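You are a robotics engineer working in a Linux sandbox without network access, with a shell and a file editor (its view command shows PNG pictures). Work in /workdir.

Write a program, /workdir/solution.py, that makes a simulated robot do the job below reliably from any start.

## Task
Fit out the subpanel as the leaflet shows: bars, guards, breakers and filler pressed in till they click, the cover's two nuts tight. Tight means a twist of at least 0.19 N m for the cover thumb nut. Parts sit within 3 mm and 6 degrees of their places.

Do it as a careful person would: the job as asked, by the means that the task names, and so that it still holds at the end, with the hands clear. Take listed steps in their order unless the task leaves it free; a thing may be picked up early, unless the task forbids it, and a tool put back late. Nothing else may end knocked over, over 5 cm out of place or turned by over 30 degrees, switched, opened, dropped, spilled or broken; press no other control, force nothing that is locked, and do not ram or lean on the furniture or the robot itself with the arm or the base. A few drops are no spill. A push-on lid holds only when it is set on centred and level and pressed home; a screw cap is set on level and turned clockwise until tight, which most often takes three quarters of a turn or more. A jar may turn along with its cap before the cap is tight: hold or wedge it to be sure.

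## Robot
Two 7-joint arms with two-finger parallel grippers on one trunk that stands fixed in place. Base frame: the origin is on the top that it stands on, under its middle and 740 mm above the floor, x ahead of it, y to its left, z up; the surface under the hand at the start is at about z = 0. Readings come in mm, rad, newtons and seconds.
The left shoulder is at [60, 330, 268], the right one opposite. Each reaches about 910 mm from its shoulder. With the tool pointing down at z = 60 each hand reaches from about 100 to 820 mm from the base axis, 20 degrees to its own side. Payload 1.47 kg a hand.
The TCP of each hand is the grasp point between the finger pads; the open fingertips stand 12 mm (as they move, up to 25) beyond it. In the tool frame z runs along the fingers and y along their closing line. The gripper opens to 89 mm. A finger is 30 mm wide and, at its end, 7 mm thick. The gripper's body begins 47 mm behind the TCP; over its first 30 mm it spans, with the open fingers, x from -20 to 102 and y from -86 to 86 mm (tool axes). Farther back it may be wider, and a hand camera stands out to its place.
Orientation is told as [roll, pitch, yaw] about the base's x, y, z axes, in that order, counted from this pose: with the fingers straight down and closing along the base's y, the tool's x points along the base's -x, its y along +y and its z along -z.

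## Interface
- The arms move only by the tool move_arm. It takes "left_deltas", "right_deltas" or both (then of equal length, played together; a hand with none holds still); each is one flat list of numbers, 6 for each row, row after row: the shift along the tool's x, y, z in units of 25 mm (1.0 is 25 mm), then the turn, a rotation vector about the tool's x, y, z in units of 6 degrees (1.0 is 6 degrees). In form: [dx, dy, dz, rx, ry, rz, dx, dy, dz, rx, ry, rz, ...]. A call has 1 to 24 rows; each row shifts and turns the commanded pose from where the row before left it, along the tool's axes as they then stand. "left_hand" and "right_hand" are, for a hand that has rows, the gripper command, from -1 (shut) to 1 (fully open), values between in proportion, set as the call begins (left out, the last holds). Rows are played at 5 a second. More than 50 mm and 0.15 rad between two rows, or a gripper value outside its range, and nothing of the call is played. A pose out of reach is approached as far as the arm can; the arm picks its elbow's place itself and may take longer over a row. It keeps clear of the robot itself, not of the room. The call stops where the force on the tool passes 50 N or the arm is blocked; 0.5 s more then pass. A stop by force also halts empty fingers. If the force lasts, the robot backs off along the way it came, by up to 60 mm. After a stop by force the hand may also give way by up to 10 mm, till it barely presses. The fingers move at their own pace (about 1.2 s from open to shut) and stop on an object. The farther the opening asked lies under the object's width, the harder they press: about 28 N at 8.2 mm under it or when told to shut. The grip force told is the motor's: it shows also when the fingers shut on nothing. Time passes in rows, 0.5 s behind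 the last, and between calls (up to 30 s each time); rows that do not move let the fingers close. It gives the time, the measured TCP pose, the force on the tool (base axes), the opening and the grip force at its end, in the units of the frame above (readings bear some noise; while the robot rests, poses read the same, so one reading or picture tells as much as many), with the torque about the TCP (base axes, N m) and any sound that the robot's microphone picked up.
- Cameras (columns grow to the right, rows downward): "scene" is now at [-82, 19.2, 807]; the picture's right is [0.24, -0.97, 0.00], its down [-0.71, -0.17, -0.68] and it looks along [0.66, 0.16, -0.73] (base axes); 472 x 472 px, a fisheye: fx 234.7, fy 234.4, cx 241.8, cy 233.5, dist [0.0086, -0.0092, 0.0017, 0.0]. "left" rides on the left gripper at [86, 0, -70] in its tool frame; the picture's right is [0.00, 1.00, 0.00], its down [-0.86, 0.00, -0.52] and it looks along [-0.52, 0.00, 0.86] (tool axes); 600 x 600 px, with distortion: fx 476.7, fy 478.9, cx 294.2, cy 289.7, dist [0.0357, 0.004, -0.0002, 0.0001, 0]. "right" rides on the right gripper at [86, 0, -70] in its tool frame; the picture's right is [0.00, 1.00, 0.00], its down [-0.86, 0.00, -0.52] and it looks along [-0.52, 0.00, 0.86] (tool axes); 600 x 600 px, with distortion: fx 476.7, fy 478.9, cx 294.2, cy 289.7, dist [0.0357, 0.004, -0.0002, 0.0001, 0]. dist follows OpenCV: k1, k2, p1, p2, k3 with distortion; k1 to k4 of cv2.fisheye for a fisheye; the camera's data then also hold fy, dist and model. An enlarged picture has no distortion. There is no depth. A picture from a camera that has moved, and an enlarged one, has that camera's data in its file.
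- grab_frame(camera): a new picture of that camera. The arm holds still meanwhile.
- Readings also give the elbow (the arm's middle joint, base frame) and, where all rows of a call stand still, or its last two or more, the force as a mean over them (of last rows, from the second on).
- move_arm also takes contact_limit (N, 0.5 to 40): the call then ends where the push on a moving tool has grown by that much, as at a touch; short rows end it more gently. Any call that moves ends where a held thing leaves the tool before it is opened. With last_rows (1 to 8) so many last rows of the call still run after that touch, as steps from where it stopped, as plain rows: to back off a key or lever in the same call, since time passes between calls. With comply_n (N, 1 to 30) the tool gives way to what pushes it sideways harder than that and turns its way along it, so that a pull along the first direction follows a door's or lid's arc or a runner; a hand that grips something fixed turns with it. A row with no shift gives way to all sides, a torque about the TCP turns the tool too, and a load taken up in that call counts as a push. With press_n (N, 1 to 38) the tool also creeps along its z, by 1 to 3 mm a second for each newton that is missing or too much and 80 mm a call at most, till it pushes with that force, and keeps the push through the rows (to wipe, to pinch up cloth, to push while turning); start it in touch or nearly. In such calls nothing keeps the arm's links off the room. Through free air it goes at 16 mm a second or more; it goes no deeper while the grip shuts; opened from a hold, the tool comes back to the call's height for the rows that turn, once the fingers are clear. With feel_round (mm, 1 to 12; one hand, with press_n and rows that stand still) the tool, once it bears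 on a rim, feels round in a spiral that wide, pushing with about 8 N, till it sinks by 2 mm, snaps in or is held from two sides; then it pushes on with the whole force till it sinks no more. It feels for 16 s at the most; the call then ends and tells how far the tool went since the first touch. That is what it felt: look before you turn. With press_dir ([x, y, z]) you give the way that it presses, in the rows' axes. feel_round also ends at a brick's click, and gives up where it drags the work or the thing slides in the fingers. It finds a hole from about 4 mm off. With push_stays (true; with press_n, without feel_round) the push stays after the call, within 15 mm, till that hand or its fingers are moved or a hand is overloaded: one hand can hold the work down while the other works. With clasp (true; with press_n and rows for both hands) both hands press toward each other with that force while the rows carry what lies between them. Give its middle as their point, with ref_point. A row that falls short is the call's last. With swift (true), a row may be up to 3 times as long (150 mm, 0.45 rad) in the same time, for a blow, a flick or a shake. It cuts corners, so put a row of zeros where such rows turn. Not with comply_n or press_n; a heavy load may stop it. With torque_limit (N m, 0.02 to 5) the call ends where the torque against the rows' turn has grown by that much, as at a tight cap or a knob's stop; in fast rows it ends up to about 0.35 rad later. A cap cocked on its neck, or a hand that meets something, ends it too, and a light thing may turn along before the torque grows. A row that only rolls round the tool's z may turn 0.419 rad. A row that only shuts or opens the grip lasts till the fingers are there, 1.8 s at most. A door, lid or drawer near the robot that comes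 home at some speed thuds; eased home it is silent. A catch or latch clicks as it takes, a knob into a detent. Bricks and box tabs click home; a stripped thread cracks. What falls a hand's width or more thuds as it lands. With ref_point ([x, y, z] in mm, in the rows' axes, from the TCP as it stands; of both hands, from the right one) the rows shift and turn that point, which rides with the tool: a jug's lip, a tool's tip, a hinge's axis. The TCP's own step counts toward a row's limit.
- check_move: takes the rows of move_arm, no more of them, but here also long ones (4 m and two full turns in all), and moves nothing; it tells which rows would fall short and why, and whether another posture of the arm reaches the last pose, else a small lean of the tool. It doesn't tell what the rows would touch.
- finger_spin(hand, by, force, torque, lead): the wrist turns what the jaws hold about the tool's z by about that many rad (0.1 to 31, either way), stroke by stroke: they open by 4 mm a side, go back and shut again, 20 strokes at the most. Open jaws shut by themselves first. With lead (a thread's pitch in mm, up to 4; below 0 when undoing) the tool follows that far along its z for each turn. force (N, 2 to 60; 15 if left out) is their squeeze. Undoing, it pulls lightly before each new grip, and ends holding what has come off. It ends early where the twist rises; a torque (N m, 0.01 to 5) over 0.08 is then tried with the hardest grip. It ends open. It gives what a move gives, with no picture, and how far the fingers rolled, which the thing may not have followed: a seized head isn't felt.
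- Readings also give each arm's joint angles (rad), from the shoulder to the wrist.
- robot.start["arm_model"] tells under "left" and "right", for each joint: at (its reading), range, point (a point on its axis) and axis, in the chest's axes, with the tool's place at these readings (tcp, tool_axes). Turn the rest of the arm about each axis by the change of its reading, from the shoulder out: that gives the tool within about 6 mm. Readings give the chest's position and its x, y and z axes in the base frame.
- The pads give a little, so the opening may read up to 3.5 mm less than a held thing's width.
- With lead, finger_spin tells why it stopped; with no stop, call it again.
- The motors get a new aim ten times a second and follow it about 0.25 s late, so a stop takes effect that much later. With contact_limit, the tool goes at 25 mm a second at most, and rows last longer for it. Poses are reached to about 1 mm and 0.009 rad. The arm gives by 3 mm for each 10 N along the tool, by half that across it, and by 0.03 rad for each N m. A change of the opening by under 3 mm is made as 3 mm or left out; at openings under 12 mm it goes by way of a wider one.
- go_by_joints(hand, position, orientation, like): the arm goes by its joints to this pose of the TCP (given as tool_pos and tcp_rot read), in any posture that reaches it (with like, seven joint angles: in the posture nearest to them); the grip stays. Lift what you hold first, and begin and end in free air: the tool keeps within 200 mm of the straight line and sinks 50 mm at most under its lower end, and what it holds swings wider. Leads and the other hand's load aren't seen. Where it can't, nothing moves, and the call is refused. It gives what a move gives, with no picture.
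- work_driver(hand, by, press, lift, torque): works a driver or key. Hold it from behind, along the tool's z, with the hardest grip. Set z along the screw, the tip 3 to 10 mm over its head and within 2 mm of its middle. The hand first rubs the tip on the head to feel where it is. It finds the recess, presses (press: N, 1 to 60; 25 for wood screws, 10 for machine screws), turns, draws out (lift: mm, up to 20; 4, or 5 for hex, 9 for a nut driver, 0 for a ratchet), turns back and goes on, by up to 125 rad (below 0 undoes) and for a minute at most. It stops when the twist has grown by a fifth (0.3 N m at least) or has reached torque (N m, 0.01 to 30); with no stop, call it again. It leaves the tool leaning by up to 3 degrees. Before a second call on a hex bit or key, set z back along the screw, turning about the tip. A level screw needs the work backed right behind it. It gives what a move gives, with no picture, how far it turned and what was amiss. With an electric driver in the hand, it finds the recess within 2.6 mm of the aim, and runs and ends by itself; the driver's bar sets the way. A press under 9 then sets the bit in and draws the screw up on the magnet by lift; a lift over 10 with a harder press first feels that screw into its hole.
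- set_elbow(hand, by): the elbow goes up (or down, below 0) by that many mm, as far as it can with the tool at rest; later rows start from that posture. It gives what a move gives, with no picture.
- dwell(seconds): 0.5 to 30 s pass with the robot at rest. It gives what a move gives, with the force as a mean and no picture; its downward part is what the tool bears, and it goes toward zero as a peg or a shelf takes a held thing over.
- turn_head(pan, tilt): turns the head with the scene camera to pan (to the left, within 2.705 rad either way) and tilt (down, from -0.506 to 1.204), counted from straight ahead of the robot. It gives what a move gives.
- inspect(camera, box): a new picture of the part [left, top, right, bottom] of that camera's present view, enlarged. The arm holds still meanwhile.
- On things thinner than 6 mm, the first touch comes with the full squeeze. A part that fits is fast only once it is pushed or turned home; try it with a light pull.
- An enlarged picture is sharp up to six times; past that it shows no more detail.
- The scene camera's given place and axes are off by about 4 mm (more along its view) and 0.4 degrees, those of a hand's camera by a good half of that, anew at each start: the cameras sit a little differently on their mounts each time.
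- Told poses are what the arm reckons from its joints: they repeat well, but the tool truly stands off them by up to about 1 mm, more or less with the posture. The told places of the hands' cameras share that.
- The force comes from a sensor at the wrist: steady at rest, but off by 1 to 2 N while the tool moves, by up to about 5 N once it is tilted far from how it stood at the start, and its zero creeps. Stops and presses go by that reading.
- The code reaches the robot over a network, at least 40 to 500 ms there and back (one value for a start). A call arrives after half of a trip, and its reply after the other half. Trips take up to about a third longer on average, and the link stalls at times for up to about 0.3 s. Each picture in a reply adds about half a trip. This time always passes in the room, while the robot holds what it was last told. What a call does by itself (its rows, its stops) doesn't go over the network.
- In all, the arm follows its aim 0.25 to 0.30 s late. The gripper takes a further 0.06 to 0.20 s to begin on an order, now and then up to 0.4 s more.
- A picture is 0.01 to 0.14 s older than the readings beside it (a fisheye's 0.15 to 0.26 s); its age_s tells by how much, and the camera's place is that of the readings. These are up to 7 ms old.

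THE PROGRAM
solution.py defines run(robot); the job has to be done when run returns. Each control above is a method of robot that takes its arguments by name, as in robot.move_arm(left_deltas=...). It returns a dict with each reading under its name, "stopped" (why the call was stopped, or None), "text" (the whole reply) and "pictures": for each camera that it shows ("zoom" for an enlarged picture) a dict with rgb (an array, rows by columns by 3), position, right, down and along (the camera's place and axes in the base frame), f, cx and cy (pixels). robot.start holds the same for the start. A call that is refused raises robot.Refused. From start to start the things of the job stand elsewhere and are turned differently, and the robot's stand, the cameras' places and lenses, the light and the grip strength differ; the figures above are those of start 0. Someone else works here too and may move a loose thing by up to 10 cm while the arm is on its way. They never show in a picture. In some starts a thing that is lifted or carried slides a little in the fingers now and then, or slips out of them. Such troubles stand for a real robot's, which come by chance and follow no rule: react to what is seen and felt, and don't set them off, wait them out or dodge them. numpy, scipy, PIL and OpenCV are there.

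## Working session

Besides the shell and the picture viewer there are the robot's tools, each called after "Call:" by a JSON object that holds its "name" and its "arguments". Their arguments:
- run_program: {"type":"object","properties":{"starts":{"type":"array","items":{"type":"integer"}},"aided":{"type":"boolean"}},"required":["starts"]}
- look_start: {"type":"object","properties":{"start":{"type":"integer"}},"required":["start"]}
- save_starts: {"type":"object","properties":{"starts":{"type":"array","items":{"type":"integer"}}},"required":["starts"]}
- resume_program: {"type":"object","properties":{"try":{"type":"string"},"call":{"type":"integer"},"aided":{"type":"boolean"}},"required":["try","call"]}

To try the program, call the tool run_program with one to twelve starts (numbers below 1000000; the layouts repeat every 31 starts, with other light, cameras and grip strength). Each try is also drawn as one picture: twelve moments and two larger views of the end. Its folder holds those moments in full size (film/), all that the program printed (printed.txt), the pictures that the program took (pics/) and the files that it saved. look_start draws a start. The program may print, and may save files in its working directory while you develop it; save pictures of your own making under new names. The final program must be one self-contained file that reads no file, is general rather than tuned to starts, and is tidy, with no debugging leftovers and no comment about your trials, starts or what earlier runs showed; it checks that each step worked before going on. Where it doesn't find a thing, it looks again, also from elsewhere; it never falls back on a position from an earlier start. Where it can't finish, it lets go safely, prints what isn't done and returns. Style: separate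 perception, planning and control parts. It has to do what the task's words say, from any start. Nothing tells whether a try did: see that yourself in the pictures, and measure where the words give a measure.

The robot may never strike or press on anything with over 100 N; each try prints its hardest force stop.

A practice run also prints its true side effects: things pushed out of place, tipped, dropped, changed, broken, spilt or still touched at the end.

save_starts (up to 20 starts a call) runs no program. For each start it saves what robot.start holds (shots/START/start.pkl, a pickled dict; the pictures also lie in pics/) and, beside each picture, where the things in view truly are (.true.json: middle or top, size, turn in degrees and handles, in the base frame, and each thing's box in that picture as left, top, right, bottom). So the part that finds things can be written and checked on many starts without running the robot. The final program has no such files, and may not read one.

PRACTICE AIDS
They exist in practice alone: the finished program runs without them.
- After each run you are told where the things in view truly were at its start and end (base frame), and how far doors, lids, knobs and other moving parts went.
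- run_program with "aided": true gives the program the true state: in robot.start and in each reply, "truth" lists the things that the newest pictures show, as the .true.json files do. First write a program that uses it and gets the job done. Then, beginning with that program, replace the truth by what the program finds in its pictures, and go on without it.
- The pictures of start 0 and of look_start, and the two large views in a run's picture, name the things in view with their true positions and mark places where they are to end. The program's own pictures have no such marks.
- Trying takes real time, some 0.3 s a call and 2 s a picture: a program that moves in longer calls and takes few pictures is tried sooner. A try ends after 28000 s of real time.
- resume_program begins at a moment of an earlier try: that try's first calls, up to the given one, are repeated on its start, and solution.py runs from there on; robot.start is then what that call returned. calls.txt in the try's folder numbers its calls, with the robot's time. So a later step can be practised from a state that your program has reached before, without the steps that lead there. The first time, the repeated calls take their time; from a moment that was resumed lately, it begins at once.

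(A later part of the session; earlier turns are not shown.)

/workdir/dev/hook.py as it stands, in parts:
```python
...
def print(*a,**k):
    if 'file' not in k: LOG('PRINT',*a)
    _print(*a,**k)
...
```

Call:
{"name": "run_program", "arguments": {"starts": [861203,936787,670133,743234,654085,340408,27676,946409,237671,588369,181741,670978], "aided": false}}

```text
start 861203: the program ran to its end; ended at 1877 s after 762 calls; force stops 0; side effects: none; picture: runs/046_start861203/film.png
truly, at the start (base frame, mm): subpanel cover middle [320.0, 57.0, 11.0], turned -6.0 degrees; neutral bar middle [144.0, 600.0, 7.0], turned 17.0 degrees; ground bar middle [260.0, 569.0, 7.0], turned -115.0 degrees; lug guard middle [437.0, 524.0, 10.0], turned 37.0 degrees; lug guard middle [155.0, 741.0, 10.0], turned 90.0 degrees; main breaker middle [535.0, 654.0, 37.0], turned -82.0 degrees; blue-handled breaker middle [415.0, 619.0, 12.0], turned -169.0 degrees; red-handled breaker middle [470.0, 829.0, 12.0], turned -45.0 degrees; red-handled breaker middle [87.0, 472.0, 12.0], turned 89.0 degrees; blue-handled breaker middle [53.0, 764.0, 12.0], turned 50.0 degrees; ground fault breaker middle [349.0, 723.0, 12.0], turned 8.0 degrees; filler plate middle [456.0, 749.0, 9.0], turned -101.0 degrees; cover thumb nut middle [323.0, 647.0, 7.0], turned 105.0 degrees; cover thumb nut middle [499.0, 512.0, 7.0], turned 151.0 degrees; blue pex pipe middle [380.0, -160.0, 53.0], turned -90.0 degrees; pipe stopper middle [320.0, -160.0, 26.0], turned -90.0 degrees
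truly, at the end (base frame, mm): subpanel cover middle [331.0, 360.0, 77.0], turned -90.0 degrees; neutral bar middle [396.0, 420.0, 44.0], turned -90.0 degrees; ground bar middle [264.0, 325.0, 44.0], turned -90.0 degrees; lug guard middle [396.0, 330.0, 48.0], turned 0.0 degrees; lug guard middle [396.0, 285.0, 48.0], turned 0.0 degrees; main breaker middle [330.0, 436.0, 55.0], turned -90.0 degrees; blue-handled breaker middle [330.0, 398.0, 55.0], turned -90.0 degrees; red-handled breaker middle [330.0, 347.0, 55.0], turned -90.0 degrees; red-handled breaker middle [330.0, 373.0, 55.0], turned -90.0 degrees; blue-handled breaker middle [330.0, 322.0, 55.0], turned -90.0 degrees; ground fault breaker middle [330.0, 296.0, 55.0], turned -90.0 degrees; filler plate middle [330.0, 271.0, 75.0], turned -90.0 degrees; cover thumb nut middle [260.0, 476.0, 77.0], turned -2.0 degrees; cover thumb nut middle [386.0, 244.0, 77.0], turned 55.0 degrees
neutral bar: the part slipped out of the fingers
blue breaker in bay 3: the part has moved
red breaker in bay 4: the part slipped out of the fingers
ground fault breaker in bay 7: the part slipped out of the fingers

start 936787: the program ran to its end; ended at 1546 s after 753 calls; force stops 0; side effects: none; picture: runs/046_start936787/film.png
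truly, at the start (base frame, mm): subpanel cover middle [374.0, -483.0, 11.0], turned -172.0 degrees; neutral bar middle [300.0, 196.0, 7.0], turned -91.0 degrees; ground bar middle [425.0, 304.0, 7.0], turned -93.0 degrees; lug guard middle [148.0, 198.0, 10.0], turned 89.0 degrees; lug guard middle [517.0, 240.0, 10.0], turned 11.0 degrees; main breaker middle [450.0, 57.0, 25.0], turned 77.0 degrees; blue-handled breaker middle [597.0, 192.0, 12.0], turned -90.0 degrees; red-handled breaker middle [282.0, 378.0, 12.0], turned 89.0 degrees; red-handled breaker middle [476.0, -247.0, 12.0], turned -15.0 degrees; blue-handled breaker middle [217.0, 61.0, 12.0], turned -84.0 degrees; ground fault breaker middle [398.0, 182.0, 12.0], turned 160.0 degrees; filler plate middle [60.0, 216.0, 9.0], turned 164.0 degrees; cover thumb nut middle [169.0, -191.0, 7.0], turned -5.0 degrees; subpanel leaflet middle [634.0, -120.0, 133.0], turned -90.0 degrees
truly, at the end (base frame, mm): subpanel cover middle [331.0, -139.0, 77.0], turned -90.0 degrees; neutral bar middle [396.0, -80.0, 44.0], turned -90.0 degrees; ground bar middle [264.0, -175.0, 44.0], turned 90.0 degrees; lug guard middle [396.0, -215.0, 48.0], turned 0.0 degrees; main breaker middle [330.0, -64.0, 55.0], turned -90.0 degrees; blue-handled breaker middle [330.0, -178.0, 55.0], turned -90.0 degrees; red-handled breaker middle [330.0, -153.0, 55.0], turned -90.0 degrees; red-handled breaker middle [330.0, -127.0, 55.0], turned -90.0 degrees; blue-handled breaker middle [330.0, -102.0, 55.0], turned -90.0 degrees; ground fault breaker middle [330.0, -203.0, 55.0], turned -90.0 degrees; filler plate middle [331.0, -228.0, 75.0], turned -90.0 degrees; cover thumb nut middle [386.0, -256.0, 77.0], turned 104.0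 degrees; cover thumb nut middle [260.0, -24.0, 77.0], turned 133.0 degrees; air fill valve middle [238.0, -750.0, 21.0], turned -90.0 degrees; valve dust cap middle [238.0, -680.0, 8.0], turned -90.0 degrees; pipe stopper middle [320.0, -760.0, 26.0], turned -90.0 degrees

start 670133: the program ran to its end; ended at 1657 s after 796 calls; force stops 0; side effects: none; picture: runs/046_start670133/film.png
truly, at the start (base frame, mm): subpanel cover middle [299.0, 71.0, 11.0], turned -176.0 degrees; neutral bar middle [173.0, 638.0, 7.0], turned 48.0 degrees; ground bar middle [409.0, 814.0, 7.0], turned 146.0 degrees; lug guard middle [-1.0, 643.0, 10.0], turned 2.0 degrees; lug guard middle [28.0, 701.0, 10.0], turned 180.0 degrees; main breaker middle [384.0, 714.0, 25.0], turned -70.0 degrees; blue-handled breaker middle [295.0, 598.0, 14.0], turned 66.0 degrees; red-handled breaker middle [121.0, 478.0, 12.0], turned -37.0 degrees; red-handled breaker middle [421.0, 486.0, 12.0], turned -154.0 degrees; blue-handled breaker middle [396.0, 600.0, 12.0], turned 174.0 degrees; ground fault breaker middle [561.0, 828.0, 12.0], turned 12.0 degrees; filler plate middle [53.0, 802.0, 9.0], turned -153.0 degrees; cover thumb nut middle [216.0, 762.0, 7.0], turned 124.0 degrees; cover thumb nut middle [256.0, 711.0, 7.0], turned 168.0 degrees; blue pex pipe middle [330.0, -110.0, 53.0], turned -90.0 degrees; red pex pipe middle [330.0, -160.0, 53.0], turned -90.0 degrees
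truly, at the end (base frame, mm): subpanel cover middle [281.0, 410.0, 77.0], turned -90.0 degrees; neutral bar middle [346.0, 470.0, 44.0], turned 90.0 degrees; ground bar middle [214.0, 375.0, 44.0], turned 90.0 degrees; lug guard middle [346.0, 380.0, 48.0], turned -90.0 degrees; lug guard middle [346.0, 335.0, 48.0], turned -180.0 degrees; main breaker middle [280.0, 486.0, 55.0], turned -90.0 degrees; blue-handled breaker middle [280.0, 448.0, 55.0], turned -90.0 degrees; red-handled breaker middle [280.0, 397.0, 55.0], turned -90.0 degrees; blue-handled breaker middle [280.0, 372.0, 55.0], turned -90.0 degrees; ground fault breaker middle [280.0, 346.0, 55.0], turned -90.0 degrees; filler plate middle [281.0, 321.0, 75.0], turned 90.0 degrees; cover thumb nut middle [210.0, 526.0, 77.0], turned 20.0 degrees; cover thumb nut middle [336.0, 294.0, 77.0], turned 71.0 degrees
left guard: the part has moved
blue breaker in bay 3: the part has moved

start 743234: the program ran to its end; ended at 1680 s after 804 calls; force stops 0; side effects: none; picture: runs/046_start743234/film.png
truly, at the start (base frame, mm): subpanel cover middle [220.0, 88.0, 11.0], turned 162.0 degrees; neutral bar middle [293.0, 671.0, 7.0], turned -87.0 degrees; ground bar middle [486.0, 366.0, 7.0], turned 173.0 degrees; lug guard middle [424.0, 706.0, 10.0], turned 74.0 degrees; lug guard middle [198.0, 684.0, 10.0], turned -169.0 degrees; main breaker middle [494.0, 639.0, 25.0], turned 114.0 degrees; blue-handled breaker middle [265.0, 556.0, 12.0], turned -82.0 degrees; red-handled breaker middle [395.0, 785.0, 12.0], turned -155.0 degrees; red-handled breaker middle [440.0, 534.0, 12.0], turned 158.0 degrees; blue-handled breaker middle [152.0, 818.0, 12.0], turned -18.0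 degrees; ground fault breaker middle [573.0, 746.0, 12.0], turned 92.0 degrees; filler plate middle [124.0, 552.0, 9.0], turned 171.0 degrees; cover thumb nut middle [40.0, 511.0, 7.0], turned 140.0 degrees; blue pex pipe middle [380.0, -160.0, 53.0], turned -90.0 degrees; red pex pipe middle [380.0, -210.0, 53.0], turned -90.0 degrees; white pex pipe middle [380.0, -260.0, 53.0], turned -90.0 degrees
truly, at the end (base frame, mm): subpanel cover middle [331.0, 361.0, 77.0], turned -90.0 degrees; neutral bar middle [396.0, 420.0, 44.0], turned 90.0 degrees; lug guard middle [396.0, 285.0, 48.0], turned 0.0 degrees; lug guard middle [396.0, 330.0, 48.0], turned 90.0 degrees; main breaker middle [330.0, 436.0, 55.0], turned -90.0 degrees; blue-handled breaker middle [330.0, 398.0, 55.0], turned -90.0 degrees; red-handled breaker middle [330.0, 347.0, 55.0], turned -91.0 degrees; red-handled breaker middle [330.0, 373.0, 55.0], turned -90.0 degrees; blue-handled breaker middle [330.0, 322.0, 55.0], turned -90.0 degrees; ground fault breaker middle [330.0, 296.0, 55.0], turned -90.0 degrees; filler plate middle [330.0, 272.0, 75.0], turned 90.0 degrees; cover thumb nut middle [386.0, 244.0, 77.0], turned 36.0 degrees
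neutral bar: the part slipped out of the fingers
main breaker in bay 1: the part slipped out of the fingers
red breaker in bay 5: the part slipped out of the fingers
far nut: the robot refused a move: it found no way there; nothing moved
near nut: the robot refused a move: it found no way there; nothing moved
near nut: there is no way to take the part

start 654085: the program ran to its end; ended at 1471 s after 712 calls; force stops 0; side effects: none; picture: runs/046_start654085/film.png
truly, at the start (base frame, mm): subpanel cover middle [282.0, -274.0, 11.0], turned -165.0 degrees; neutral bar middle [310.0, 392.0, 7.0], turned 90.0 degrees; ground bar middle [147.0, 209.0, 7.0], turned 142.0 degrees; lug guard middle [136.0, 70.0, 10.0], turned 91.0 degrees; lug guard middle [521.0, 371.0, 10.0], turned 166.0 degrees; main breaker middle [398.0, 378.0, 25.0], turned 31.0 degrees; blue-handled breaker middle [438.0, 264.0, 12.0], turned 154.0 degrees; red-handled breaker middle [576.0, 493.0, 12.0], turned 75.0 degrees; red-handled breaker middle [292.0, 255.0, 12.0], turned 25.0 degrees; blue-handled breaker middle [367.0, 528.0, 12.0], turned 12.0 degrees; cover thumb nut middle [478.0, 150.0, 7.0], turned -173.0 degrees; cover thumb nut middle [365.0, 216.0, 7.0], turned -124.0 degrees; subpanel leaflet middle [618.0, 114.0, 133.0], turned -92.0 degrees
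truly, at the end (base frame, mm): subpanel cover middle [330.0, 59.0, 77.0], turned -90.0 degrees; lug guard middle [396.0, -15.0, 48.0], turned 0.0 degrees; main breaker middle [330.0, 136.0, 55.0], turned -90.0 degrees; blue-handled breaker middle [330.0, 98.0, 55.0], turned -90.0 degrees; red-handled breaker middle [330.0, 47.0, 55.0], turned -90.0 degrees; red-handled breaker middle [330.0, 73.0, 55.0], turned -90.0 degrees; blue-handled breaker middle [330.0, 22.0, 55.0], turned -90.0 degrees; ground fault breaker middle [330.0, -4.0, 55.0], turned -90.0 degrees; filler plate middle [330.0, -30.0, 75.0], turned 90.0 degrees; cover thumb nut middle [386.0, -56.0, 77.0], turned -32.0 degrees; cover thumb nut middle [260.0, 176.0, 77.0], turned 127.0 degrees; water manifold middle [277.0, -790.0, 42.0], turned -90.0 degrees

start 340408: the program ran to its end; ended at 1586 s after 769 calls; force stops 0; side effects: none; picture: runs/046_start340408/film.png
truly, at the start (base frame, mm): subpanel cover middle [319.0, -443.0, 11.0], turned 174.0 degrees; neutral bar middle [51.0, 182.0, 7.0], turned -73.0 degrees; ground bar middle [192.0, 32.0, 7.0], turned 175.0 degrees; lug guard middle [272.0, 54.0, 10.0], turned 82.0 degrees; lug guard middle [413.0, 297.0, 10.0], turned 96.0 degrees; main breaker middle [500.0, 342.0, 25.0], turned 59.0 degrees; blue-handled breaker middle [353.0, 96.0, 12.0], turned 73.0 degrees; red-handled breaker middle [486.0, 82.0, 12.0], turned 72.0 degrees; red-handled breaker middle [201.0, 209.0, 12.0], turned 32.0 degrees; blue-handled breaker middle [411.0, 215.0, 12.0], turned 16.0 degrees; ground fault breaker middle [485.0, -73.0, 37.0], turned -4.0 degrees; filler plate middle [213.0, 128.0, 9.0], turned 60.0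 degrees; cover thumb nut middle [303.0, 220.0, 7.0], turned -41.0 degrees; cover thumb nut middle [511.0, 171.0, 7.0], turned -61.0 degrees; subpanel leaflet middle [634.0, -120.0, 133.0], turned -90.0 degrees
truly, at the end (base frame, mm): subpanel cover middle [331.0, -140.0, 77.0], turned -90.0 degrees; lug guard middle [396.0, -170.0, 48.0], turned 0.0 degrees; lug guard middle [396.0, -215.0, 48.0], turned 0.0 degrees; main breaker middle [330.0, -64.0, 55.0], turned -90.0 degrees; blue-handled breaker middle [330.0, -102.0, 55.0], turned -90.0 degrees; red-handled breaker middle [330.0, -127.0, 55.0], turned -90.0 degrees; red-handled breaker middle [330.0, -153.0, 55.0], turned -90.0 degrees; blue-handled breaker middle [330.0, -178.0, 55.0], turned -90.0 degrees; ground fault breaker middle [330.0, -203.0, 55.0], turned -90.0 degrees; filler plate middle [330.0, -229.0, 75.0], turned 90.0 degrees; cover thumb nut middle [260.0, -24.0, 77.0], turned 177.0 degrees; cover thumb nut middle [386.0, -256.0, 77.0], turned -157.0 degrees; air fill valve middle [238.0, -750.0, 21.0], turned -90.0 degrees; valve dust cap middle [238.0, -680.0, 8.0], turned -90.0 degrees; pipe stopper middle [320.0, -760.0, 26.0], turned -90.0 degrees
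ground bar: the part has moved

start 27676: the program ran to its end; ended at 2283 s after 1050 calls; force stops 0; side effects: none; picture: runs/046_start27676/film.png
truly, at the start (base frame, mm): subpanel cover middle [335.0, -260.0, 11.0], turned -25.0 degrees; neutral bar middle [327.0, 478.0, 7.0], turned 124.0 degrees; ground bar middle [183.0, 31.0, 7.0], turned 25.0 degrees; lug guard middle [432.0, 232.0, 10.0], turned -104.0 degrees; main breaker middle [505.0, 363.0, 25.0], turned -50.0 degrees; blue-handled breaker middle [257.0, 269.0, 12.0], turned 36.0 degrees; red-handled breaker middle [394.0, 362.0, 12.0], turned -56.0 degrees; red-handled breaker middle [479.0, 158.0, 12.0], turned -81.0 degrees; blue-handled breaker middle [348.0, 255.0, 12.0], turned 178.0 degrees; ground fault breaker middle [459.0, 485.0, 12.0], turned 119.0 degrees; filler plate middle [114.0, 234.0, 9.0], turned 178.0 degrees; cover thumb nut middle [484.0, 256.0, 7.0], turned -134.0 degrees; subpanel leaflet middle [634.0, 80.0, 133.0], turned -90.0 degrees
truly, at the end (base frame, mm): subpanel cover middle [330.0, 60.0, 77.0], turned -90.0 degrees; neutral bar middle [396.0, 120.0, 44.0], turned -90.0 degrees; main breaker middle [330.0, 136.0, 55.0], turned -90.0 degrees; blue-handled breaker middle [330.0, 22.0, 55.0], turned -90.0 degrees; red-handled breaker middle [330.0, 73.0, 55.0], turned -89.0 degrees; red-handled breaker middle [330.0, 47.0, 55.0], turned -90.0 degrees; blue-handled breaker middle [330.0, 98.0, 55.0], turned -90.0 degrees; ground fault breaker middle [330.0, -3.0, 55.0], turned -90.0 degrees; filler plate middle [331.0, -29.0, 75.0], turned -90.0 degrees; cover thumb nut middle [386.0, -56.0, 77.0], turned 127.0 degrees; water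 manifold middle [278.0, -790.0, 42.0], turned -90.0 degrees
red breaker in bay 4: the part slipped out of the fingers
ground fault breaker in bay 7: the part slipped out of the fingers
ground fault breaker in bay 7: the part slipped out of the fingers
ground fault breaker in bay 7: the part slipped out of the fingers
filler: the fingers didn't shut on the part

start 946409: the program ran to its end; ended at 1951 s after 840 calls; force stops 0; side effects: none; picture: runs/046_start946409/film.png
truly, at the start (base frame, mm): subpanel cover middle [461.0, 6.0, 11.0], turned -7.0 degrees; neutral bar middle [130.0, 599.0, 7.0], turned -55.0 degrees; ground bar middle [164.0, 345.0, 7.0], turned 12.0 degrees; lug guard middle [407.0, 547.0, 10.0], turned 163.0 degrees; lug guard middle [510.0, 847.0, 10.0], turned 30.0 degrees; main breaker middle [461.0, 626.0, 25.0], turned 39.0 degrees; blue-handled breaker middle [343.0, 742.0, 12.0], turned 116.0 degrees; red-handled breaker middle [450.0, 737.0, 12.0], turned -87.0 degrees; red-handled breaker middle [96.0, 483.0, 12.0], turned -33.0 degrees; blue-handled breaker middle [427.0, 840.0, 12.0], turned -160.0 degrees; ground fault breaker middle [501.0, 453.0, 12.0], turned 25.0 degrees; filler plate middle [336.0, 608.0, 9.0], turned -170.0 degrees; cover thumb nut middle [279.0, 535.0, 7.0], turned -42.0 degrees; cover thumb nut middle [321.0, 870.0, 7.0], turned 119.0 degrees; blue pex pipe middle [380.0, -160.0, 53.0], turned -90.0 degrees; pipe stopper middle [320.0, -160.0, 26.0], turned -90.0 degrees
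truly, at the end (base frame, mm): subpanel cover middle [330.0, 359.0, 77.0], turned -90.0 degrees; neutral bar middle [396.0, 420.0, 44.0], turned 90.0 degrees; lug guard middle [396.0, 330.0, 48.0], turned 90.0 degrees; lug guard middle [396.0, 285.0, 48.0], turned 0.0 degrees; main breaker middle [330.0, 436.0, 55.0], turned -90.0 degrees; blue-handled breaker middle [330.0, 398.0, 55.0], turned -90.0 degrees; red-handled breaker middle [330.0, 347.0, 55.0], turned -90.0 degrees; red-handled breaker middle [330.0, 373.0, 55.0], turned -90.0 degrees; blue-handled breaker middle [330.0, 322.0, 55.0], turned -90.0 degrees; ground fault breaker middle [330.0, 296.0, 55.0], turned -90.0 degrees; filler plate middle [329.0, 270.0, 75.0], turned 90.0 degrees; cover thumb nut middle [386.0, 244.0, 77.0], turned -143.0 degrees; cover thumb nut middle [260.0, 476.0, 77.0], turned 14.0 degrees
ground bar: the part has moved
ground bar: the part slipped out of the fingers
ground bar: the part has moved
ground fault breaker in bay 7: the part slipped out of the fingers
ground fault breaker in bay 7: the part slipped out of the fingers
ground fault breaker in bay 7: the part slipped out of the fingers

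start 237671: the program ran to its end; ended at 1603 s after 778 calls; force stops 0; side effects: none; picture: runs/046_start237671/film.png
truly, at the start (base frame, mm): subpanel cover middle [244.0, 54.0, 11.0], turned 170.0 degrees; neutral bar middle [303.0, 619.0, 7.0], turned 91.0 degrees; ground bar middle [598.0, 750.0, 7.0], turned 57.0 degrees; lug guard middle [524.0, 643.0, 10.0], turned -44.0 degrees; lug guard middle [415.0, 736.0, 10.0], turned 178.0 degrees; main breaker middle [469.0, 541.0, 25.0], turned -172.0 degrees; blue-handled breaker middle [51.0, 644.0, 12.0], turned -12.0 degrees; red-handled breaker middle [324.0, 780.0, 12.0], turned 49.0 degrees; red-handled breaker middle [467.0, 310.0, 12.0], turned -159.0 degrees; blue-handled breaker middle [226.0, 622.0, 12.0], turned 55.0 degrees; ground fault breaker middle [383.0, 653.0, 12.0], turned 68.0 degrees; filler plate middle [149.0, 824.0, 9.0], turned 112.0 degrees; cover thumb nut middle [168.0, 473.0, 7.0], turned -145.0 degrees; cover thumb nut middle [201.0, 521.0, 7.0], turned -129.0 degrees; blue pex pipe middle [380.0, -160.0, 53.0], turned -90.0 degrees; red pex pipe middle [380.0, -210.0, 53.0], turned -90.0 degrees
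truly, at the end (base frame, mm): subpanel cover middle [331.0, 361.0, 77.0], turned -90.0 degrees; neutral bar middle [396.0, 420.0, 44.0], turned -90.0 degrees; ground bar middle [264.0, 325.0, 44.0], turned -90.0 degrees; lug guard middle [396.0, 330.0, 48.0], turned -179.0 degrees; lug guard middle [396.0, 285.0, 48.0], turned 90.0 degrees; main breaker middle [330.0, 436.0, 55.0], turned -90.0 degrees; blue-handled breaker middle [330.0, 322.0, 55.0], turned -90.0 degrees; red-handled breaker middle [330.0, 347.0, 55.0], turned -91.0 degrees; red-handled breaker middle [330.0, 373.0, 55.0], turned -90.0 degrees; blue-handled breaker middle [330.0, 398.0, 55.0], turned -90.0 degrees; ground fault breaker middle [330.0, 296.0, 55.0], turned -90.0 degrees; filler plate middle [331.0, 272.0, 75.0], turned 90.0 degrees; cover thumb nut middle [386.0, 244.0, 77.0], turned 108.0 degrees; cover thumb nut middle [260.0, 476.0, 77.0], turned 101.0 degrees
red breaker in bay 4: the part has moved

start 588369: the program ran to its end; ended at 3350 s after 1001 calls; force stops 0; side effects: sp neutral on the floor; picture: runs/046_start588369/film.png
truly, at the start (base frame, mm): subpanel cover middle [322.0, -62.0, 11.0], turned -28.0 degrees; neutral bar middle [338.0, 540.0, 7.0], turned -65.0 degrees; ground bar middle [188.0, 336.0, 7.0], turned 91.0 degrees; lug guard middle [401.0, 557.0, 10.0], turned -112.0 degrees; main breaker middle [474.0, 483.0, 25.0], turned -59.0 degrees; blue-handled breaker middle [316.0, 751.0, 12.0], turned 49.0 degrees; red-handled breaker middle [217.0, 481.0, 12.0], turned -60.0 degrees; red-handled breaker middle [343.0, 448.0, 37.0], turned -76.0 degrees; blue-handled breaker middle [29.0, 656.0, 12.0], turned 37.0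 degrees; ground fault breaker middle [415.0, 752.0, 12.0], turned -128.0 degrees; filler plate middle [515.0, 624.0, 9.0], turned 81.0 degrees; cover thumb nut middle [224.0, 578.0, 7.0], turned -110.0 degrees; cover thumb nut middle [469.0, 279.0, 7.0], turned -143.0 degrees; blue pex pipe middle [380.0, -260.0, 53.0], turned -90.0 degrees; subpanel leaflet middle [634.0, 280.0, 133.0], turned -90.0 degrees; red pex pipe middle [380.0, -310.0, 53.0], turned -90.0 degrees
truly, at the end (base frame, mm): 
neutral bar: the part slipped out of the fingers
neutral bar: a neutral bar isn't in sight
neutral bar: a neutral bar isn't in sight
neutral bar: a neutral bar isn't in sight
neutral bar: the part has moved
Stopped: giving up on the neutral bar
Not done: neutral bar
Not done: left guard
Not done: right guard
Not done: main breaker in bay 1
Not done: blue breaker in bay 3
Not done: blue breaker in bay 6
Not done: red breaker in bay 4
Not done: red breaker in bay 5
Not done: ground fault breaker in bay 7
Not done: cover
Not done: far nut
Not done: near nut
Not done: filler

start 181741: the program ran to its end; ended at 2040 s after 925 calls; force stops 0; side effects: none; picture: runs/046_start181741/film.png
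truly, at the start (base frame, mm): subpanel cover middle [294.0, -475.0, 11.0], turned 86.0 degrees; neutral bar middle [413.0, 351.0, 7.0], turned -163.0 degrees; ground bar middle [361.0, 69.0, 7.0], turned -85.0 degrees; lug guard middle [211.0, 299.0, 10.0], turned 33.0 degrees; main breaker middle [366.0, 257.0, 25.0], turned -35.0 degrees; blue-handled breaker middle [191.0, 99.0, 12.0], turned -157.0 degrees; red-handled breaker middle [435.0, 142.0, 12.0], turned 20.0 degrees; red-handled breaker middle [435.0, 38.0, 12.0], turned -102.0 degrees; blue-handled breaker middle [545.0, 173.0, 12.0], turned -163.0 degrees; ground fault breaker middle [121.0, 208.0, 12.0], turned -133.0 degrees; filler plate middle [278.0, 317.0, 9.0], turned -9.0 degrees; cover thumb nut middle [545.0, 282.0, 7.0], turned 64.0 degrees; subpanel leaflet middle [618.0, -96.0, 133.0], turned -89.0 degrees
truly, at the end (base frame, mm): subpanel cover middle [329.0, -141.0, 77.0], turned -90.0 degrees; neutral bar middle [396.0, -80.0, 44.0], turned 90.0 degrees; ground bar middle [264.0, -175.0, 44.0], turned -90.0 degrees; main breaker middle [330.0, -64.0, 55.0], turned -90.0 degrees; blue-handled breaker middle [330.0, -102.0, 55.0], turned -90.0 degrees; red-handled breaker middle [330.0, -153.0, 55.0], turned -90.0 degrees; red-handled breaker middle [330.0, -127.0, 55.0], turned -90.0 degrees; blue-handled breaker middle [330.0, -178.0, 55.0], turned -90.0 degrees; ground fault breaker middle [330.0, -204.0, 55.0], turned -90.0 degrees; filler plate middle [329.0, -229.0, 75.0], turned -90.0 degrees; cover thumb nut middle [386.0, -256.0, 77.0], turned 150.0 degrees; cover thumb nut middle [260.0, -24.0, 77.0], turned -41.0 degrees; air fill valve middle [238.0, -750.0, 21.0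], turned -90.0 degrees; valve dust cap middle [238.0, -680.0, 8.0], turned -90.0 degrees; pipe stopper middle [320.0, -760.0, 26.0], turned -90.0 degrees
neutral bar: the part slipped out of the fingers
right guard: the part doesn't go home
red breaker in bay 4: the part slipped out of the fingers

start 670978: the program ran to its end; ended at 3813 s after 1561 calls; force stops 0; side effects: none; picture: runs/046_start670978/film.png
truly, at the start (base frame, mm): subpanel cover middle [333.0, -169.0, 11.0], turned -30.0 degrees; neutral bar middle [203.0, 639.0, 7.0], turned -11.0 degrees; ground bar middle [542.0, 482.0, 7.0], turned 135.0 degrees; lug guard middle [382.0, 453.0, 10.0], turned 106.0 degrees; main breaker middle [460.0, 631.0, 25.0], turned 179.0 degrees; blue-handled breaker middle [432.0, 332.0, 12.0], turned -75.0 degrees; red-handled breaker middle [288.0, 504.0, 12.0], turned 125.0 degrees; red-handled breaker middle [221.0, 395.0, 12.0], turned -177.0 degrees; blue-handled breaker middle [362.0, 615.0, 12.0], turned -174.0 degrees; ground fault breaker middle [58.0, 611.0, 12.0], turned -64.0 degrees; filler plate middle [318.0, 407.0, 9.0], turned -68.0 degrees; subpanel leaflet middle [634.0, 180.0, 133.0], turned -90.0 degrees
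truly, at the end (base frame, mm): subpanel cover middle [369.0, -129.0, 45.0], turned -39.0 degrees; neutral bar middle [396.0, 220.0, 44.0], turned 90.0 degrees; ground bar middle [264.0, 125.0, 44.0], turned 90.0 degrees; lug guard middle [396.0, 130.0, 48.0], turned 180.0 degrees; lug guard middle [396.0, 85.0, 48.0], turned 90.0 degrees; main breaker middle [330.0, 236.0, 55.0], turned -90.0 degrees; blue-handled breaker middle [330.0, 122.0, 55.0], turned -90.0 degrees; red-handled breaker middle [330.0, 147.0, 55.0], turned -90.0 degrees; red-handled breaker middle [330.0, 173.0, 55.0], turned -90.0 degrees; blue-handled breaker middle [330.0, 198.0, 55.0], turned -90.0 degrees; ground fault breaker middle [330.0, 96.0, 55.0], turned -90.0 degrees; filler plate middle [318.0, 407.0, 9.0], turned -68.0 degrees; water manifold middle [277.0, -690.0, 42.0], turned -90.0 degrees
neutral bar: the part slipped out of the fingers
blue breaker in bay 3: the part slipped out of the fingers
blue breaker in bay 3: the part slipped out of the fingers
cover: the part slipped out of the fingers
cover: the part has moved
cover: the part has moved
cover: there is no way to take the part
cover: the part has moved
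cover: the part has moved
cover: the part has moved
cover: there is no way to take the part
cover: the part has moved
cover: the part has moved
cover: there is no way to take the part
cover: the part has moved
cover: the part has moved
cover: the part has moved
Stopped: giving up on the cover
Not done: cover
Not done: far nut
Not done: near nut
Not done: filler
```

```bash
cd /workdir; cmp solution.py dev/final_batchD.py && echo same; ls runs/046_start670978 runs/046_start670978/film; ls runs/046_start670978/pics | wc -l; ls -la --time-style=full-iso -d runs/046_* | awk '{print $7,$9}'; head -c 1200 runs/046_start670978/calls.txt
```

```text
same
runs/046_start670978:
calls.txt
film
film.png
pics
printed.txt
solution.py

runs/046_start670978/film:
00_0s.png
01_99s.png
02_172s.png
03_345s.png
04_689s.png
05_944s.png
06_1288s.png
07_1595s.png
08_2181s.png
09_2983s.png
10_3317s.png
11_3813s.png
1164
02:13:26.669598624 runs/046_start181741
01:51:57.837656504 runs/046_start237671
02:32:12.033548085 runs/046_start27676
01:51:18.709658261 runs/046_start340408
03:09:40.261447120 runs/046_start588369
01:46:27.565671336 runs/046_start654085
01:56:03.961645451 runs/046_start670133
03:51:55.925333246 runs/046_start670978
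01:57:09.073642527 runs/046_start743234
02:02:56.489626925 runs/046_start861203
01:50:05.341661556 runs/046_start936787
02:09:22.349609596 runs/046_start946409
1 1.9 s move_arm
2 3.5 s move_arm
3 6.7 s go_by_joints
4 10.9 s go_by_joints
5 11.0 s inspect
6 13.6 s go_by_joints
7 13.8 s inspect
8 17.6 s go_by_joints
9 21.4 s go_by_joints
10 24.5 s go_by_joints
11 24.6 s inspect
12 27.9 s go_by_joints
13 28.1 s inspect
14 30.9 s go_by_joints
15 31.1 s inspect
16 34.3 s go_by_joints
17 34.4 s inspect
18 37.0 s go_by_joints
19 37.1 s inspect
20 53.4 s go_by_joints
21 56.1 s go_by_joints
22 56.3 s inspect
23 62.7 s go_by_joints
24 62.8 s inspect
25 70.2 s go_by_joints
26 70.3 s inspect
27 75.8 s go_by_joints
28 76.0 s inspect
29 87.7 s go_by_joints
30 87.9 s inspect
31 88.4 s inspect
32 90.1 s inspect
33 91.7 s inspect
34 93.6 s inspect
35 96.7 s inspect
36 99.0 s inspect
37 99.7 s inspect
38 100.4 s inspect
39 101.4 s inspect
40 102.4 s inspect
41 104.4 s inspect
42 105.2 s inspect
43 107.3 s inspect
44 108.6 s inspect
45 111.5 s inspect
46 118.6 s go_by_joints
47 118.7 s inspect
48 119.3 s inspect
49 126.7 s go_by_joints
50 126.8 s inspect
51 127.5 s inspect
52 128.9 s inspect
53 130.2 s inspect
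54 131.5 s inspect
55 137.9 s go_by_joints
56 138.1 s inspect
57 138.7 s inspect
58 151.9 s check_move
59 152.1 s check_move
60 154.3 s move_arm
61 15
```

View /workdir/runs/046_start670978/film.png

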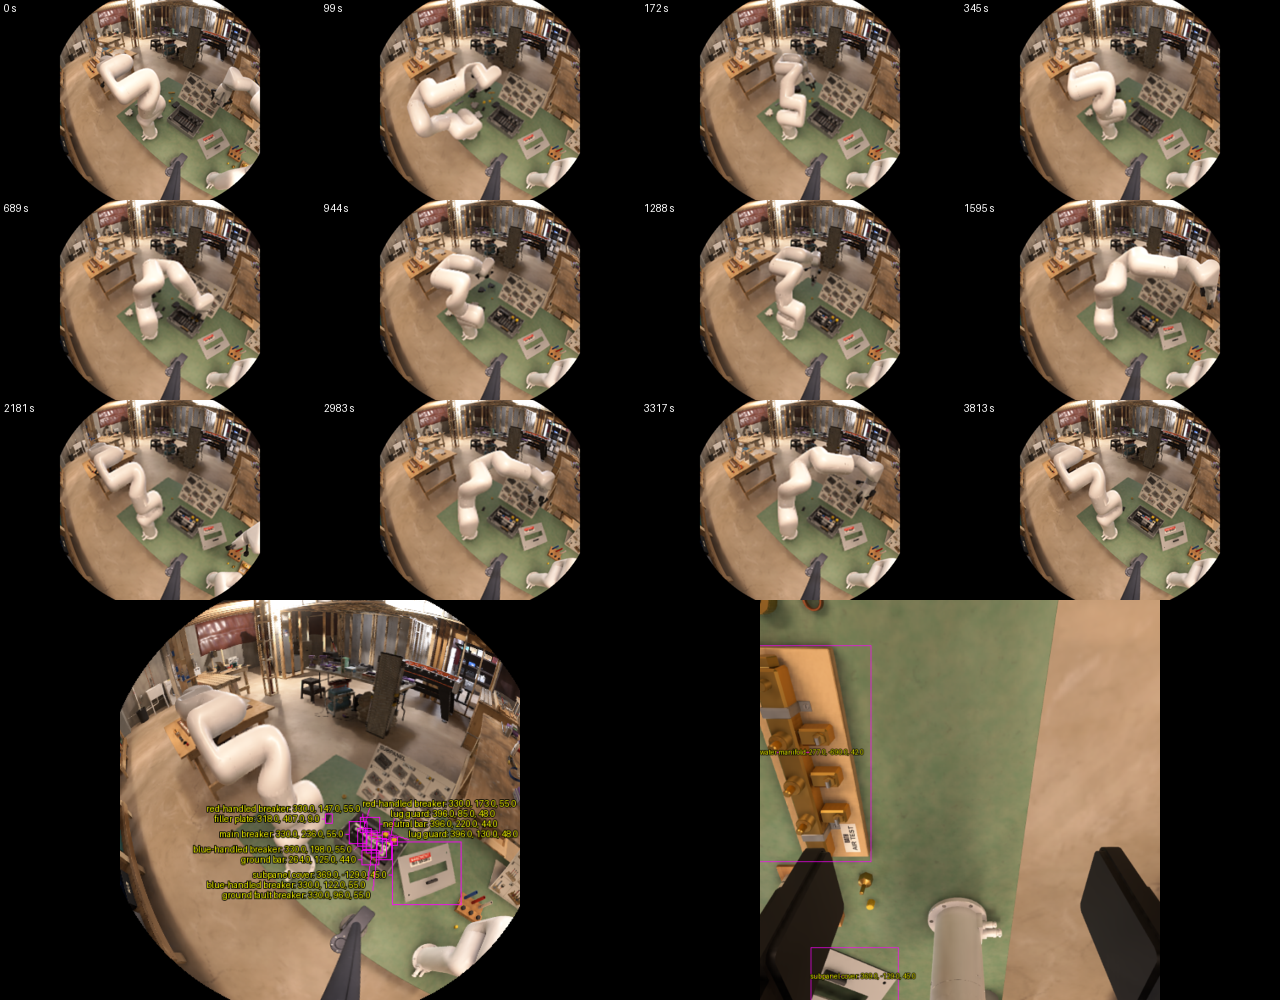

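View /workdir/runs/046_start588369/film.png

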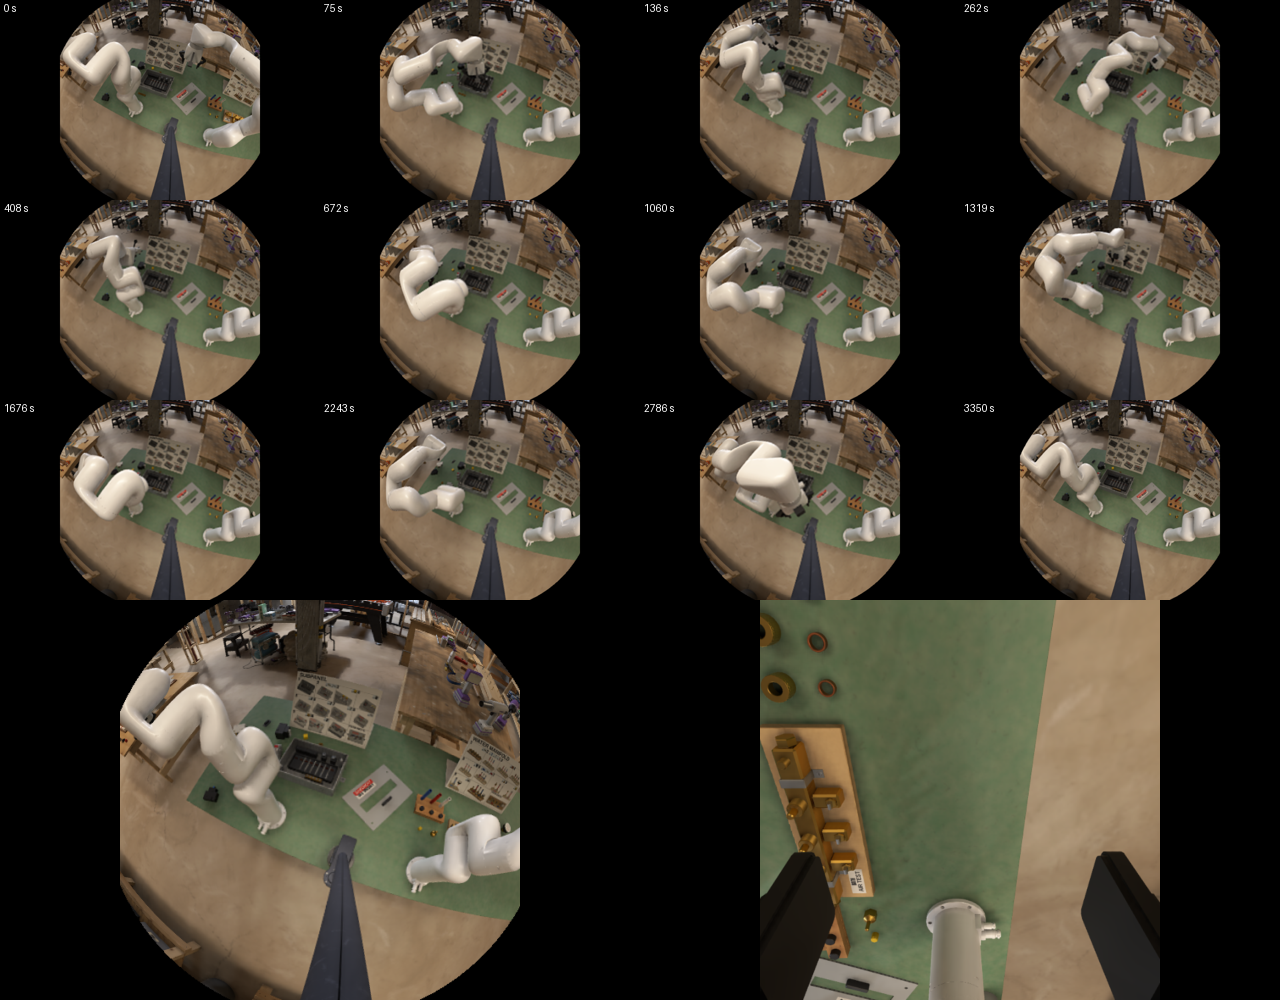

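```bash
cd /workdir; python3 - <<'EOF'
import glob,os,collections,time
g=collections.defaultdict(list)
for d in glob.glob('runs/0*_start*'):
    try:
        t0=os.path.getmtime(d+'/solution.py'); t1=os.path.getmtime(d+'/calls.txt'); n=sum(1 for _ in open(d+'/calls.txt'))
        p=[os.path.getmtime(f) for f in glob.glob(d+'/pics/*.json')]
    except Exception as e: continue
    g[d[5:8]].append((n,len(p),round((t1-t0)/60),round((max(p)-min(p))/60) if p else None))
for k in sorted(g)[-24:]: print(k,len(g[k]),sorted(g[k],key=lambda a:a[2]))
EOF
uptime; nproc; cat runs/046_start588369/calls.txt | sed -n '95,135p' | tr '\n' ';'; echo; grep -n "" runs/046_start670978/calls.txt | awk '$2>1560 && $2<1900' | cut -d: -f2 | tr '\n' ';' | head -c 3500; ls runs/046_start670978/pics | sed -n '380,390p'
```

```text
018 3 [(50, 0, -29974696, None), (49, 0, -29974696, None), (50, 0, -29974696, None)]
019 3 [(27, 0, -29974706, None), (132, 0, -29974706, None), (32, 0, -29974706, None)]
021 5 [(88, 0, -29974735, None), (41, 0, -29974734, None), (101, 0, -29974734, None), (192, 0, -29974734, None), (130, 0, -29974734, None)]
022 5 [(181, 0, -29974759, None), (158, 0, -29974759, None), (160, 0, -29974759, None), (138, 0, -29974759, None), (171, 0, -29974759, None)]
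023 12 [(55, 0, -29974812, None), (54, 0, -29974812, None), (60, 0, -29974812, None), (64, 0, -29974812, None), (49, 0, -29974812, None), (52, 0, -29974812, None), (62, 0, -29974812, None), (65, 0, -29974812, None), (59, 0, -29974811, None), (56, 0, -29974811, None), (50, 0, -29974811, None), (50, 0, -29974811, None)]
024 1 [(127, 0, -29974847, None)]
025 12 [(69, 0, -29974868, None), (72, 0, -29974868, None), (56, 0, -29974868, None), (50, 0, -29974868, None), (51, 0, -29974867, None), (90, 0, -29974867, None), (57, 0, -29974867, None), (54, 0, -29974867, None), (68, 0, -29974866, None), (63, 0, -29974866, None), (84, 0, -29974866, None), (57, 0, -29974866, None)]
026 7 [(55, 0, -29974891, None), (51, 0, -29974891, None), (62, 0, -29974891, None), (56, 0, -29974890, None), (99, 0, -29974890, None), (53, 0, -29974890, None), (65, 0, -29974890, None)]
027 6 [(124, 0, -29974919, None), (124, 0, -29974919, None), (53, 0, -29974918, None), (184, 0, -29974918, None), (184, 0, -29974918, None), (184, 0, -29974918, None)]
028 6 [(53, 0, -29974968, None), (71, 0, -29974967, None), (82, 0, -29974967, None), (71, 0, -29974967, None), (47, 0, -29974967, None), (93, 0, -29974967, None)]
029 12 [(1041, 184, -29975203, 0), (1012, 208, -29975203, 0), (857, 122, -29975203, 0), (836, 110, -29975203, 0), (954, 303, -29975202, 0), (2815, 1623, -29975202, 0), (236, 49, -29975202, 0), (907, 122, -29975202, 0), (810, 140, -29975201, 0), (758, 101, -29975201, 0), (670, 150, -29975201, 0), (763, 96, -29975201, 0)]
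030 1 [(18, 3, -29975651, 0)]
031 1 [(21, 3, -29975654, 0)]
032 1 [(46, 3, -29975658, 0)]
034 12 [(665, 93, -29975722, 0), (992, 152, -29975722, 0), (616, 145, -29975722, 0), (741, 118, -29975721, 0), (868, 178, -29975721, 0), (243, 70, -29975721, 0), (485, 92, -29975721, 0), (501, 120, -29975721, 0), (231, 61, -29975720, 0), (788, 123, -29975720, 0), (734, 97, -29975720, 0), (638, 107, -29975720, 0)]
035 12 [(720, 100, -29975932, 0), (704, 89, -29975932, 0), (840, 116, -29975932, 0), (744, 95, -29975932, 0), (704, 100, -29975931, 0), (904, 130, -29975931, 0), (839, 107, -29975931, 0), (1010, 147, -29975931, 0), (932, 140, -29975931, 0), (1332, 213, -29975931, 0), (694, 106, -29975931, 0), (805, 111, -29975931, 0)]
036 12 [(723, 96, -29976114, 0), (896, 137, -29976114, 0), (856, 132, -29976114, 0), (950, 160, -29976114, 0), (875, 143, -29976114, 0), (878, 134, -29976114, 0), (908, 131, -29976114, 0), (874, 126, -29976114, 0), (947, 150, -29976113, 0), (936, 153, -29976113, 0), (899, 127, -29976113, 0), (897, 140, -29976113, 0)]
037 1 [(92, 3, -29976261, 0)]
038 1 [(171, 3, -29976265, 0)]
039 1 [(221, 18, -29976280, 0)]
040 1 [(217, 16, -29976310, 0)]
041 1 [(177, 7, -29976328, 0)]
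042 12 [(743, 107, -29976347, 0), (833, 144, -29976347, 0), (847, 130, -29976347, 0), (734, 102, -29976347, 0), (790, 108, -29976346, 0), (742, 108, -29976346, 0), (769, 108, -29976346, 0), (20, 10, -29976346, 0), (644, 92, -29976346, 0), (855, 120, -29976346, 0), (710, 97, -29976346, 0), (726, 102, -29976346, 0)]
046 12 [(1038, 162, -29976500, 0), (788, 125, -29976500, 0), (711, 93, -29976500, 0), (1531, 582, -29976500, 0), (911, 133, -29976499, 0), (754, 126, -29976499, 0), (748, 97, -29976499, 0), (788, 127, -29976499, 0), (773, 106, -29976498, 0), (833, 142, -29976498, 0), (762, 103, -29976498, 0), (986, 305, -29976498, 0)]
 04:10:03 up 1 day,  1:45,  0 users,  load average: 0.00, 0.01, 0.05
2
95 237.0 s move_arm;96 238.8 s move_arm;97 241.8 s check_move;98 242.2 s check_move;99 244.6 s move_arm;100 248.7 s go_by_joints;101 249.2 s check_move;102 252.3 s move_arm;103 252.9 s inspect;104 254.7 s move_arm;105 258.1 s move_arm;106 259.8 s move_arm;107 262.4 s move_arm;108 266.9 s go_by_joints;109 267.3 s check_move;110 271.4 s move_arm;111 271.8 s inspect;112 273.7 s move_arm;113 275.9 s move_arm;114 277.5 s move_arm;115 279.1 s move_arm;116 280.1 s check_move;117 280.6 s check_move;118 283.0 s move_arm;119 286.2 s go_by_joints;120 289.4 s go_by_joints;121 289.8 s check_move;122 293.2 s move_arm;123 293.5 s inspect;124 295.4 s move_arm;125 297.3 s move_arm;126 299.0 s move_arm;127 302.1 s move_arm;128 304.9 s go_by_joints;129 305.3 s check_move;130 307.6 s move_arm;131 307.9 s inspect;132 310.0 s move_arm;133 311.1 s move_arm;134 312.2 s move_arm;135 314.4 s move_arm;
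796 1562.6 s inspect;797 1567.2 s inspect;798 1569.8 s inspect;799 1574.7 s inspect;800 1580.7 s inspect;801 1584.5 s inspect;802 1595.1 s go_by_joints;803 1597.3 s go_by_joints;804 1597.4 s inspect;805 1599.7 s inspect;806 1604.7 s inspect;807 1610.7 s inspect;808 1615.1 s inspect;809 1620.2 s inspect;810 1623.7 s inspect;811 1634.0 s go_by_joints;812 1636.7 s go_by_joints;813 1638.3 s go_by_joints;814 1641.7 s go_by_joints;815 1644.3 s go_by_joints;816 1644.5 s inspect;817 1646.9 s inspect;818 1652.3 s inspect;819 1658.5 s inspect;820 1663.4 s inspect;821 1666.4 s inspect;822 1671.9 s inspect;823 1679.8 s go_by_joints;824 1682.5 s go_by_joints;825 1686.2 s go_by_joints;826 1689.7 s go_by_joints;827 1689.8 s inspect;828 1691.6 s inspect;829 1695.3 s inspect;830 1698.3 s inspect;831 1702.6 s inspect;832 1705.8 s inspect;833 1708.9 s inspect;834 1715.9 s go_by_joints;835 1716.1 s inspect;836 1717.9 s inspect;837 1720.2 s inspect;838 1722.5 s inspect;839 1723.4 s inspect;840 1725.5 s inspect;841 1726.5 s inspect;842 1728.9 s check_move;843 1729.0 s check_move;844 1731.4 s move_arm;845 1734.6 s go_by_joints;846 1734.8 s check_move;847 1737.7 s move_arm;848 1737.8 s inspect;849 1742.0 s move_arm;850 1743.9 s move_arm;851 1745.5 s go_by_joints;852 1745.7 s inspect;853 1748.1 s inspect;854 1751.2 s inspect;855 1753.6 s inspect;856 1756.0 s inspect;857 1759.5 s inspect;858 1762.7 s inspect;859 1766.9 s check_move;860 1767.0 s check_move;861 1769.5 s move_arm;862 1771.1 s go_by_joints;863 1771.2 s check_move;864 1774.1 s move_arm;865 1774.2 s inspect;866 1778.0 s move_arm;867 1779.9 s move_arm;868 1782.3 s go_by_joints;869 1782.4 s inspect;870 1784.8 s inspect;871 1788.2 s inspect;872 1791.6 s inspect;873 1794.5 s inspect;874 1797.3 s inspect;875 1800.9 s inspect;876 1808.2 s go_by_joints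;877 1810.4 s go_by_joints;878 1810.5 s inspect;879 1812.4 s inspect;880 1815.8 s inspect;881 1820.6 s inspect;882 1823.7 s inspect;883 1827.9 s inspect;884 1834.2 s inspect;885 1842.3 s move_arm;886 1847.2 s go_by_joints;887 1847.3 s check_move;888 1848.8 s move_arm;889 1848.9 s inspect;890 1850.9 s inspect;891 1854.7 s inspect;892 1859.7 s inspect;893 1864.0 s inspect;894 1869.5 s inspect;895 1873.6 s inspect;896 1882.2 s go_by_joints;897 1885.0 s go_by_joints;898 1887.3 s go_by_joints;899 1889.0 s go_by_joints;900 1892.2 s go_by_joints;901 1894.9 s go_by_joints;902 1895.0 s inspect;903 1898.4 s inspect;1254_zoom.png
1256_zoom.json
1256_zoom.png
1257_zoom.json
1257_zoom.png
1258_zoom.json
1258_zoom.png
1259_zoom.json
1259_zoom.png
1260_zoom.json
1260_zoom.png
```

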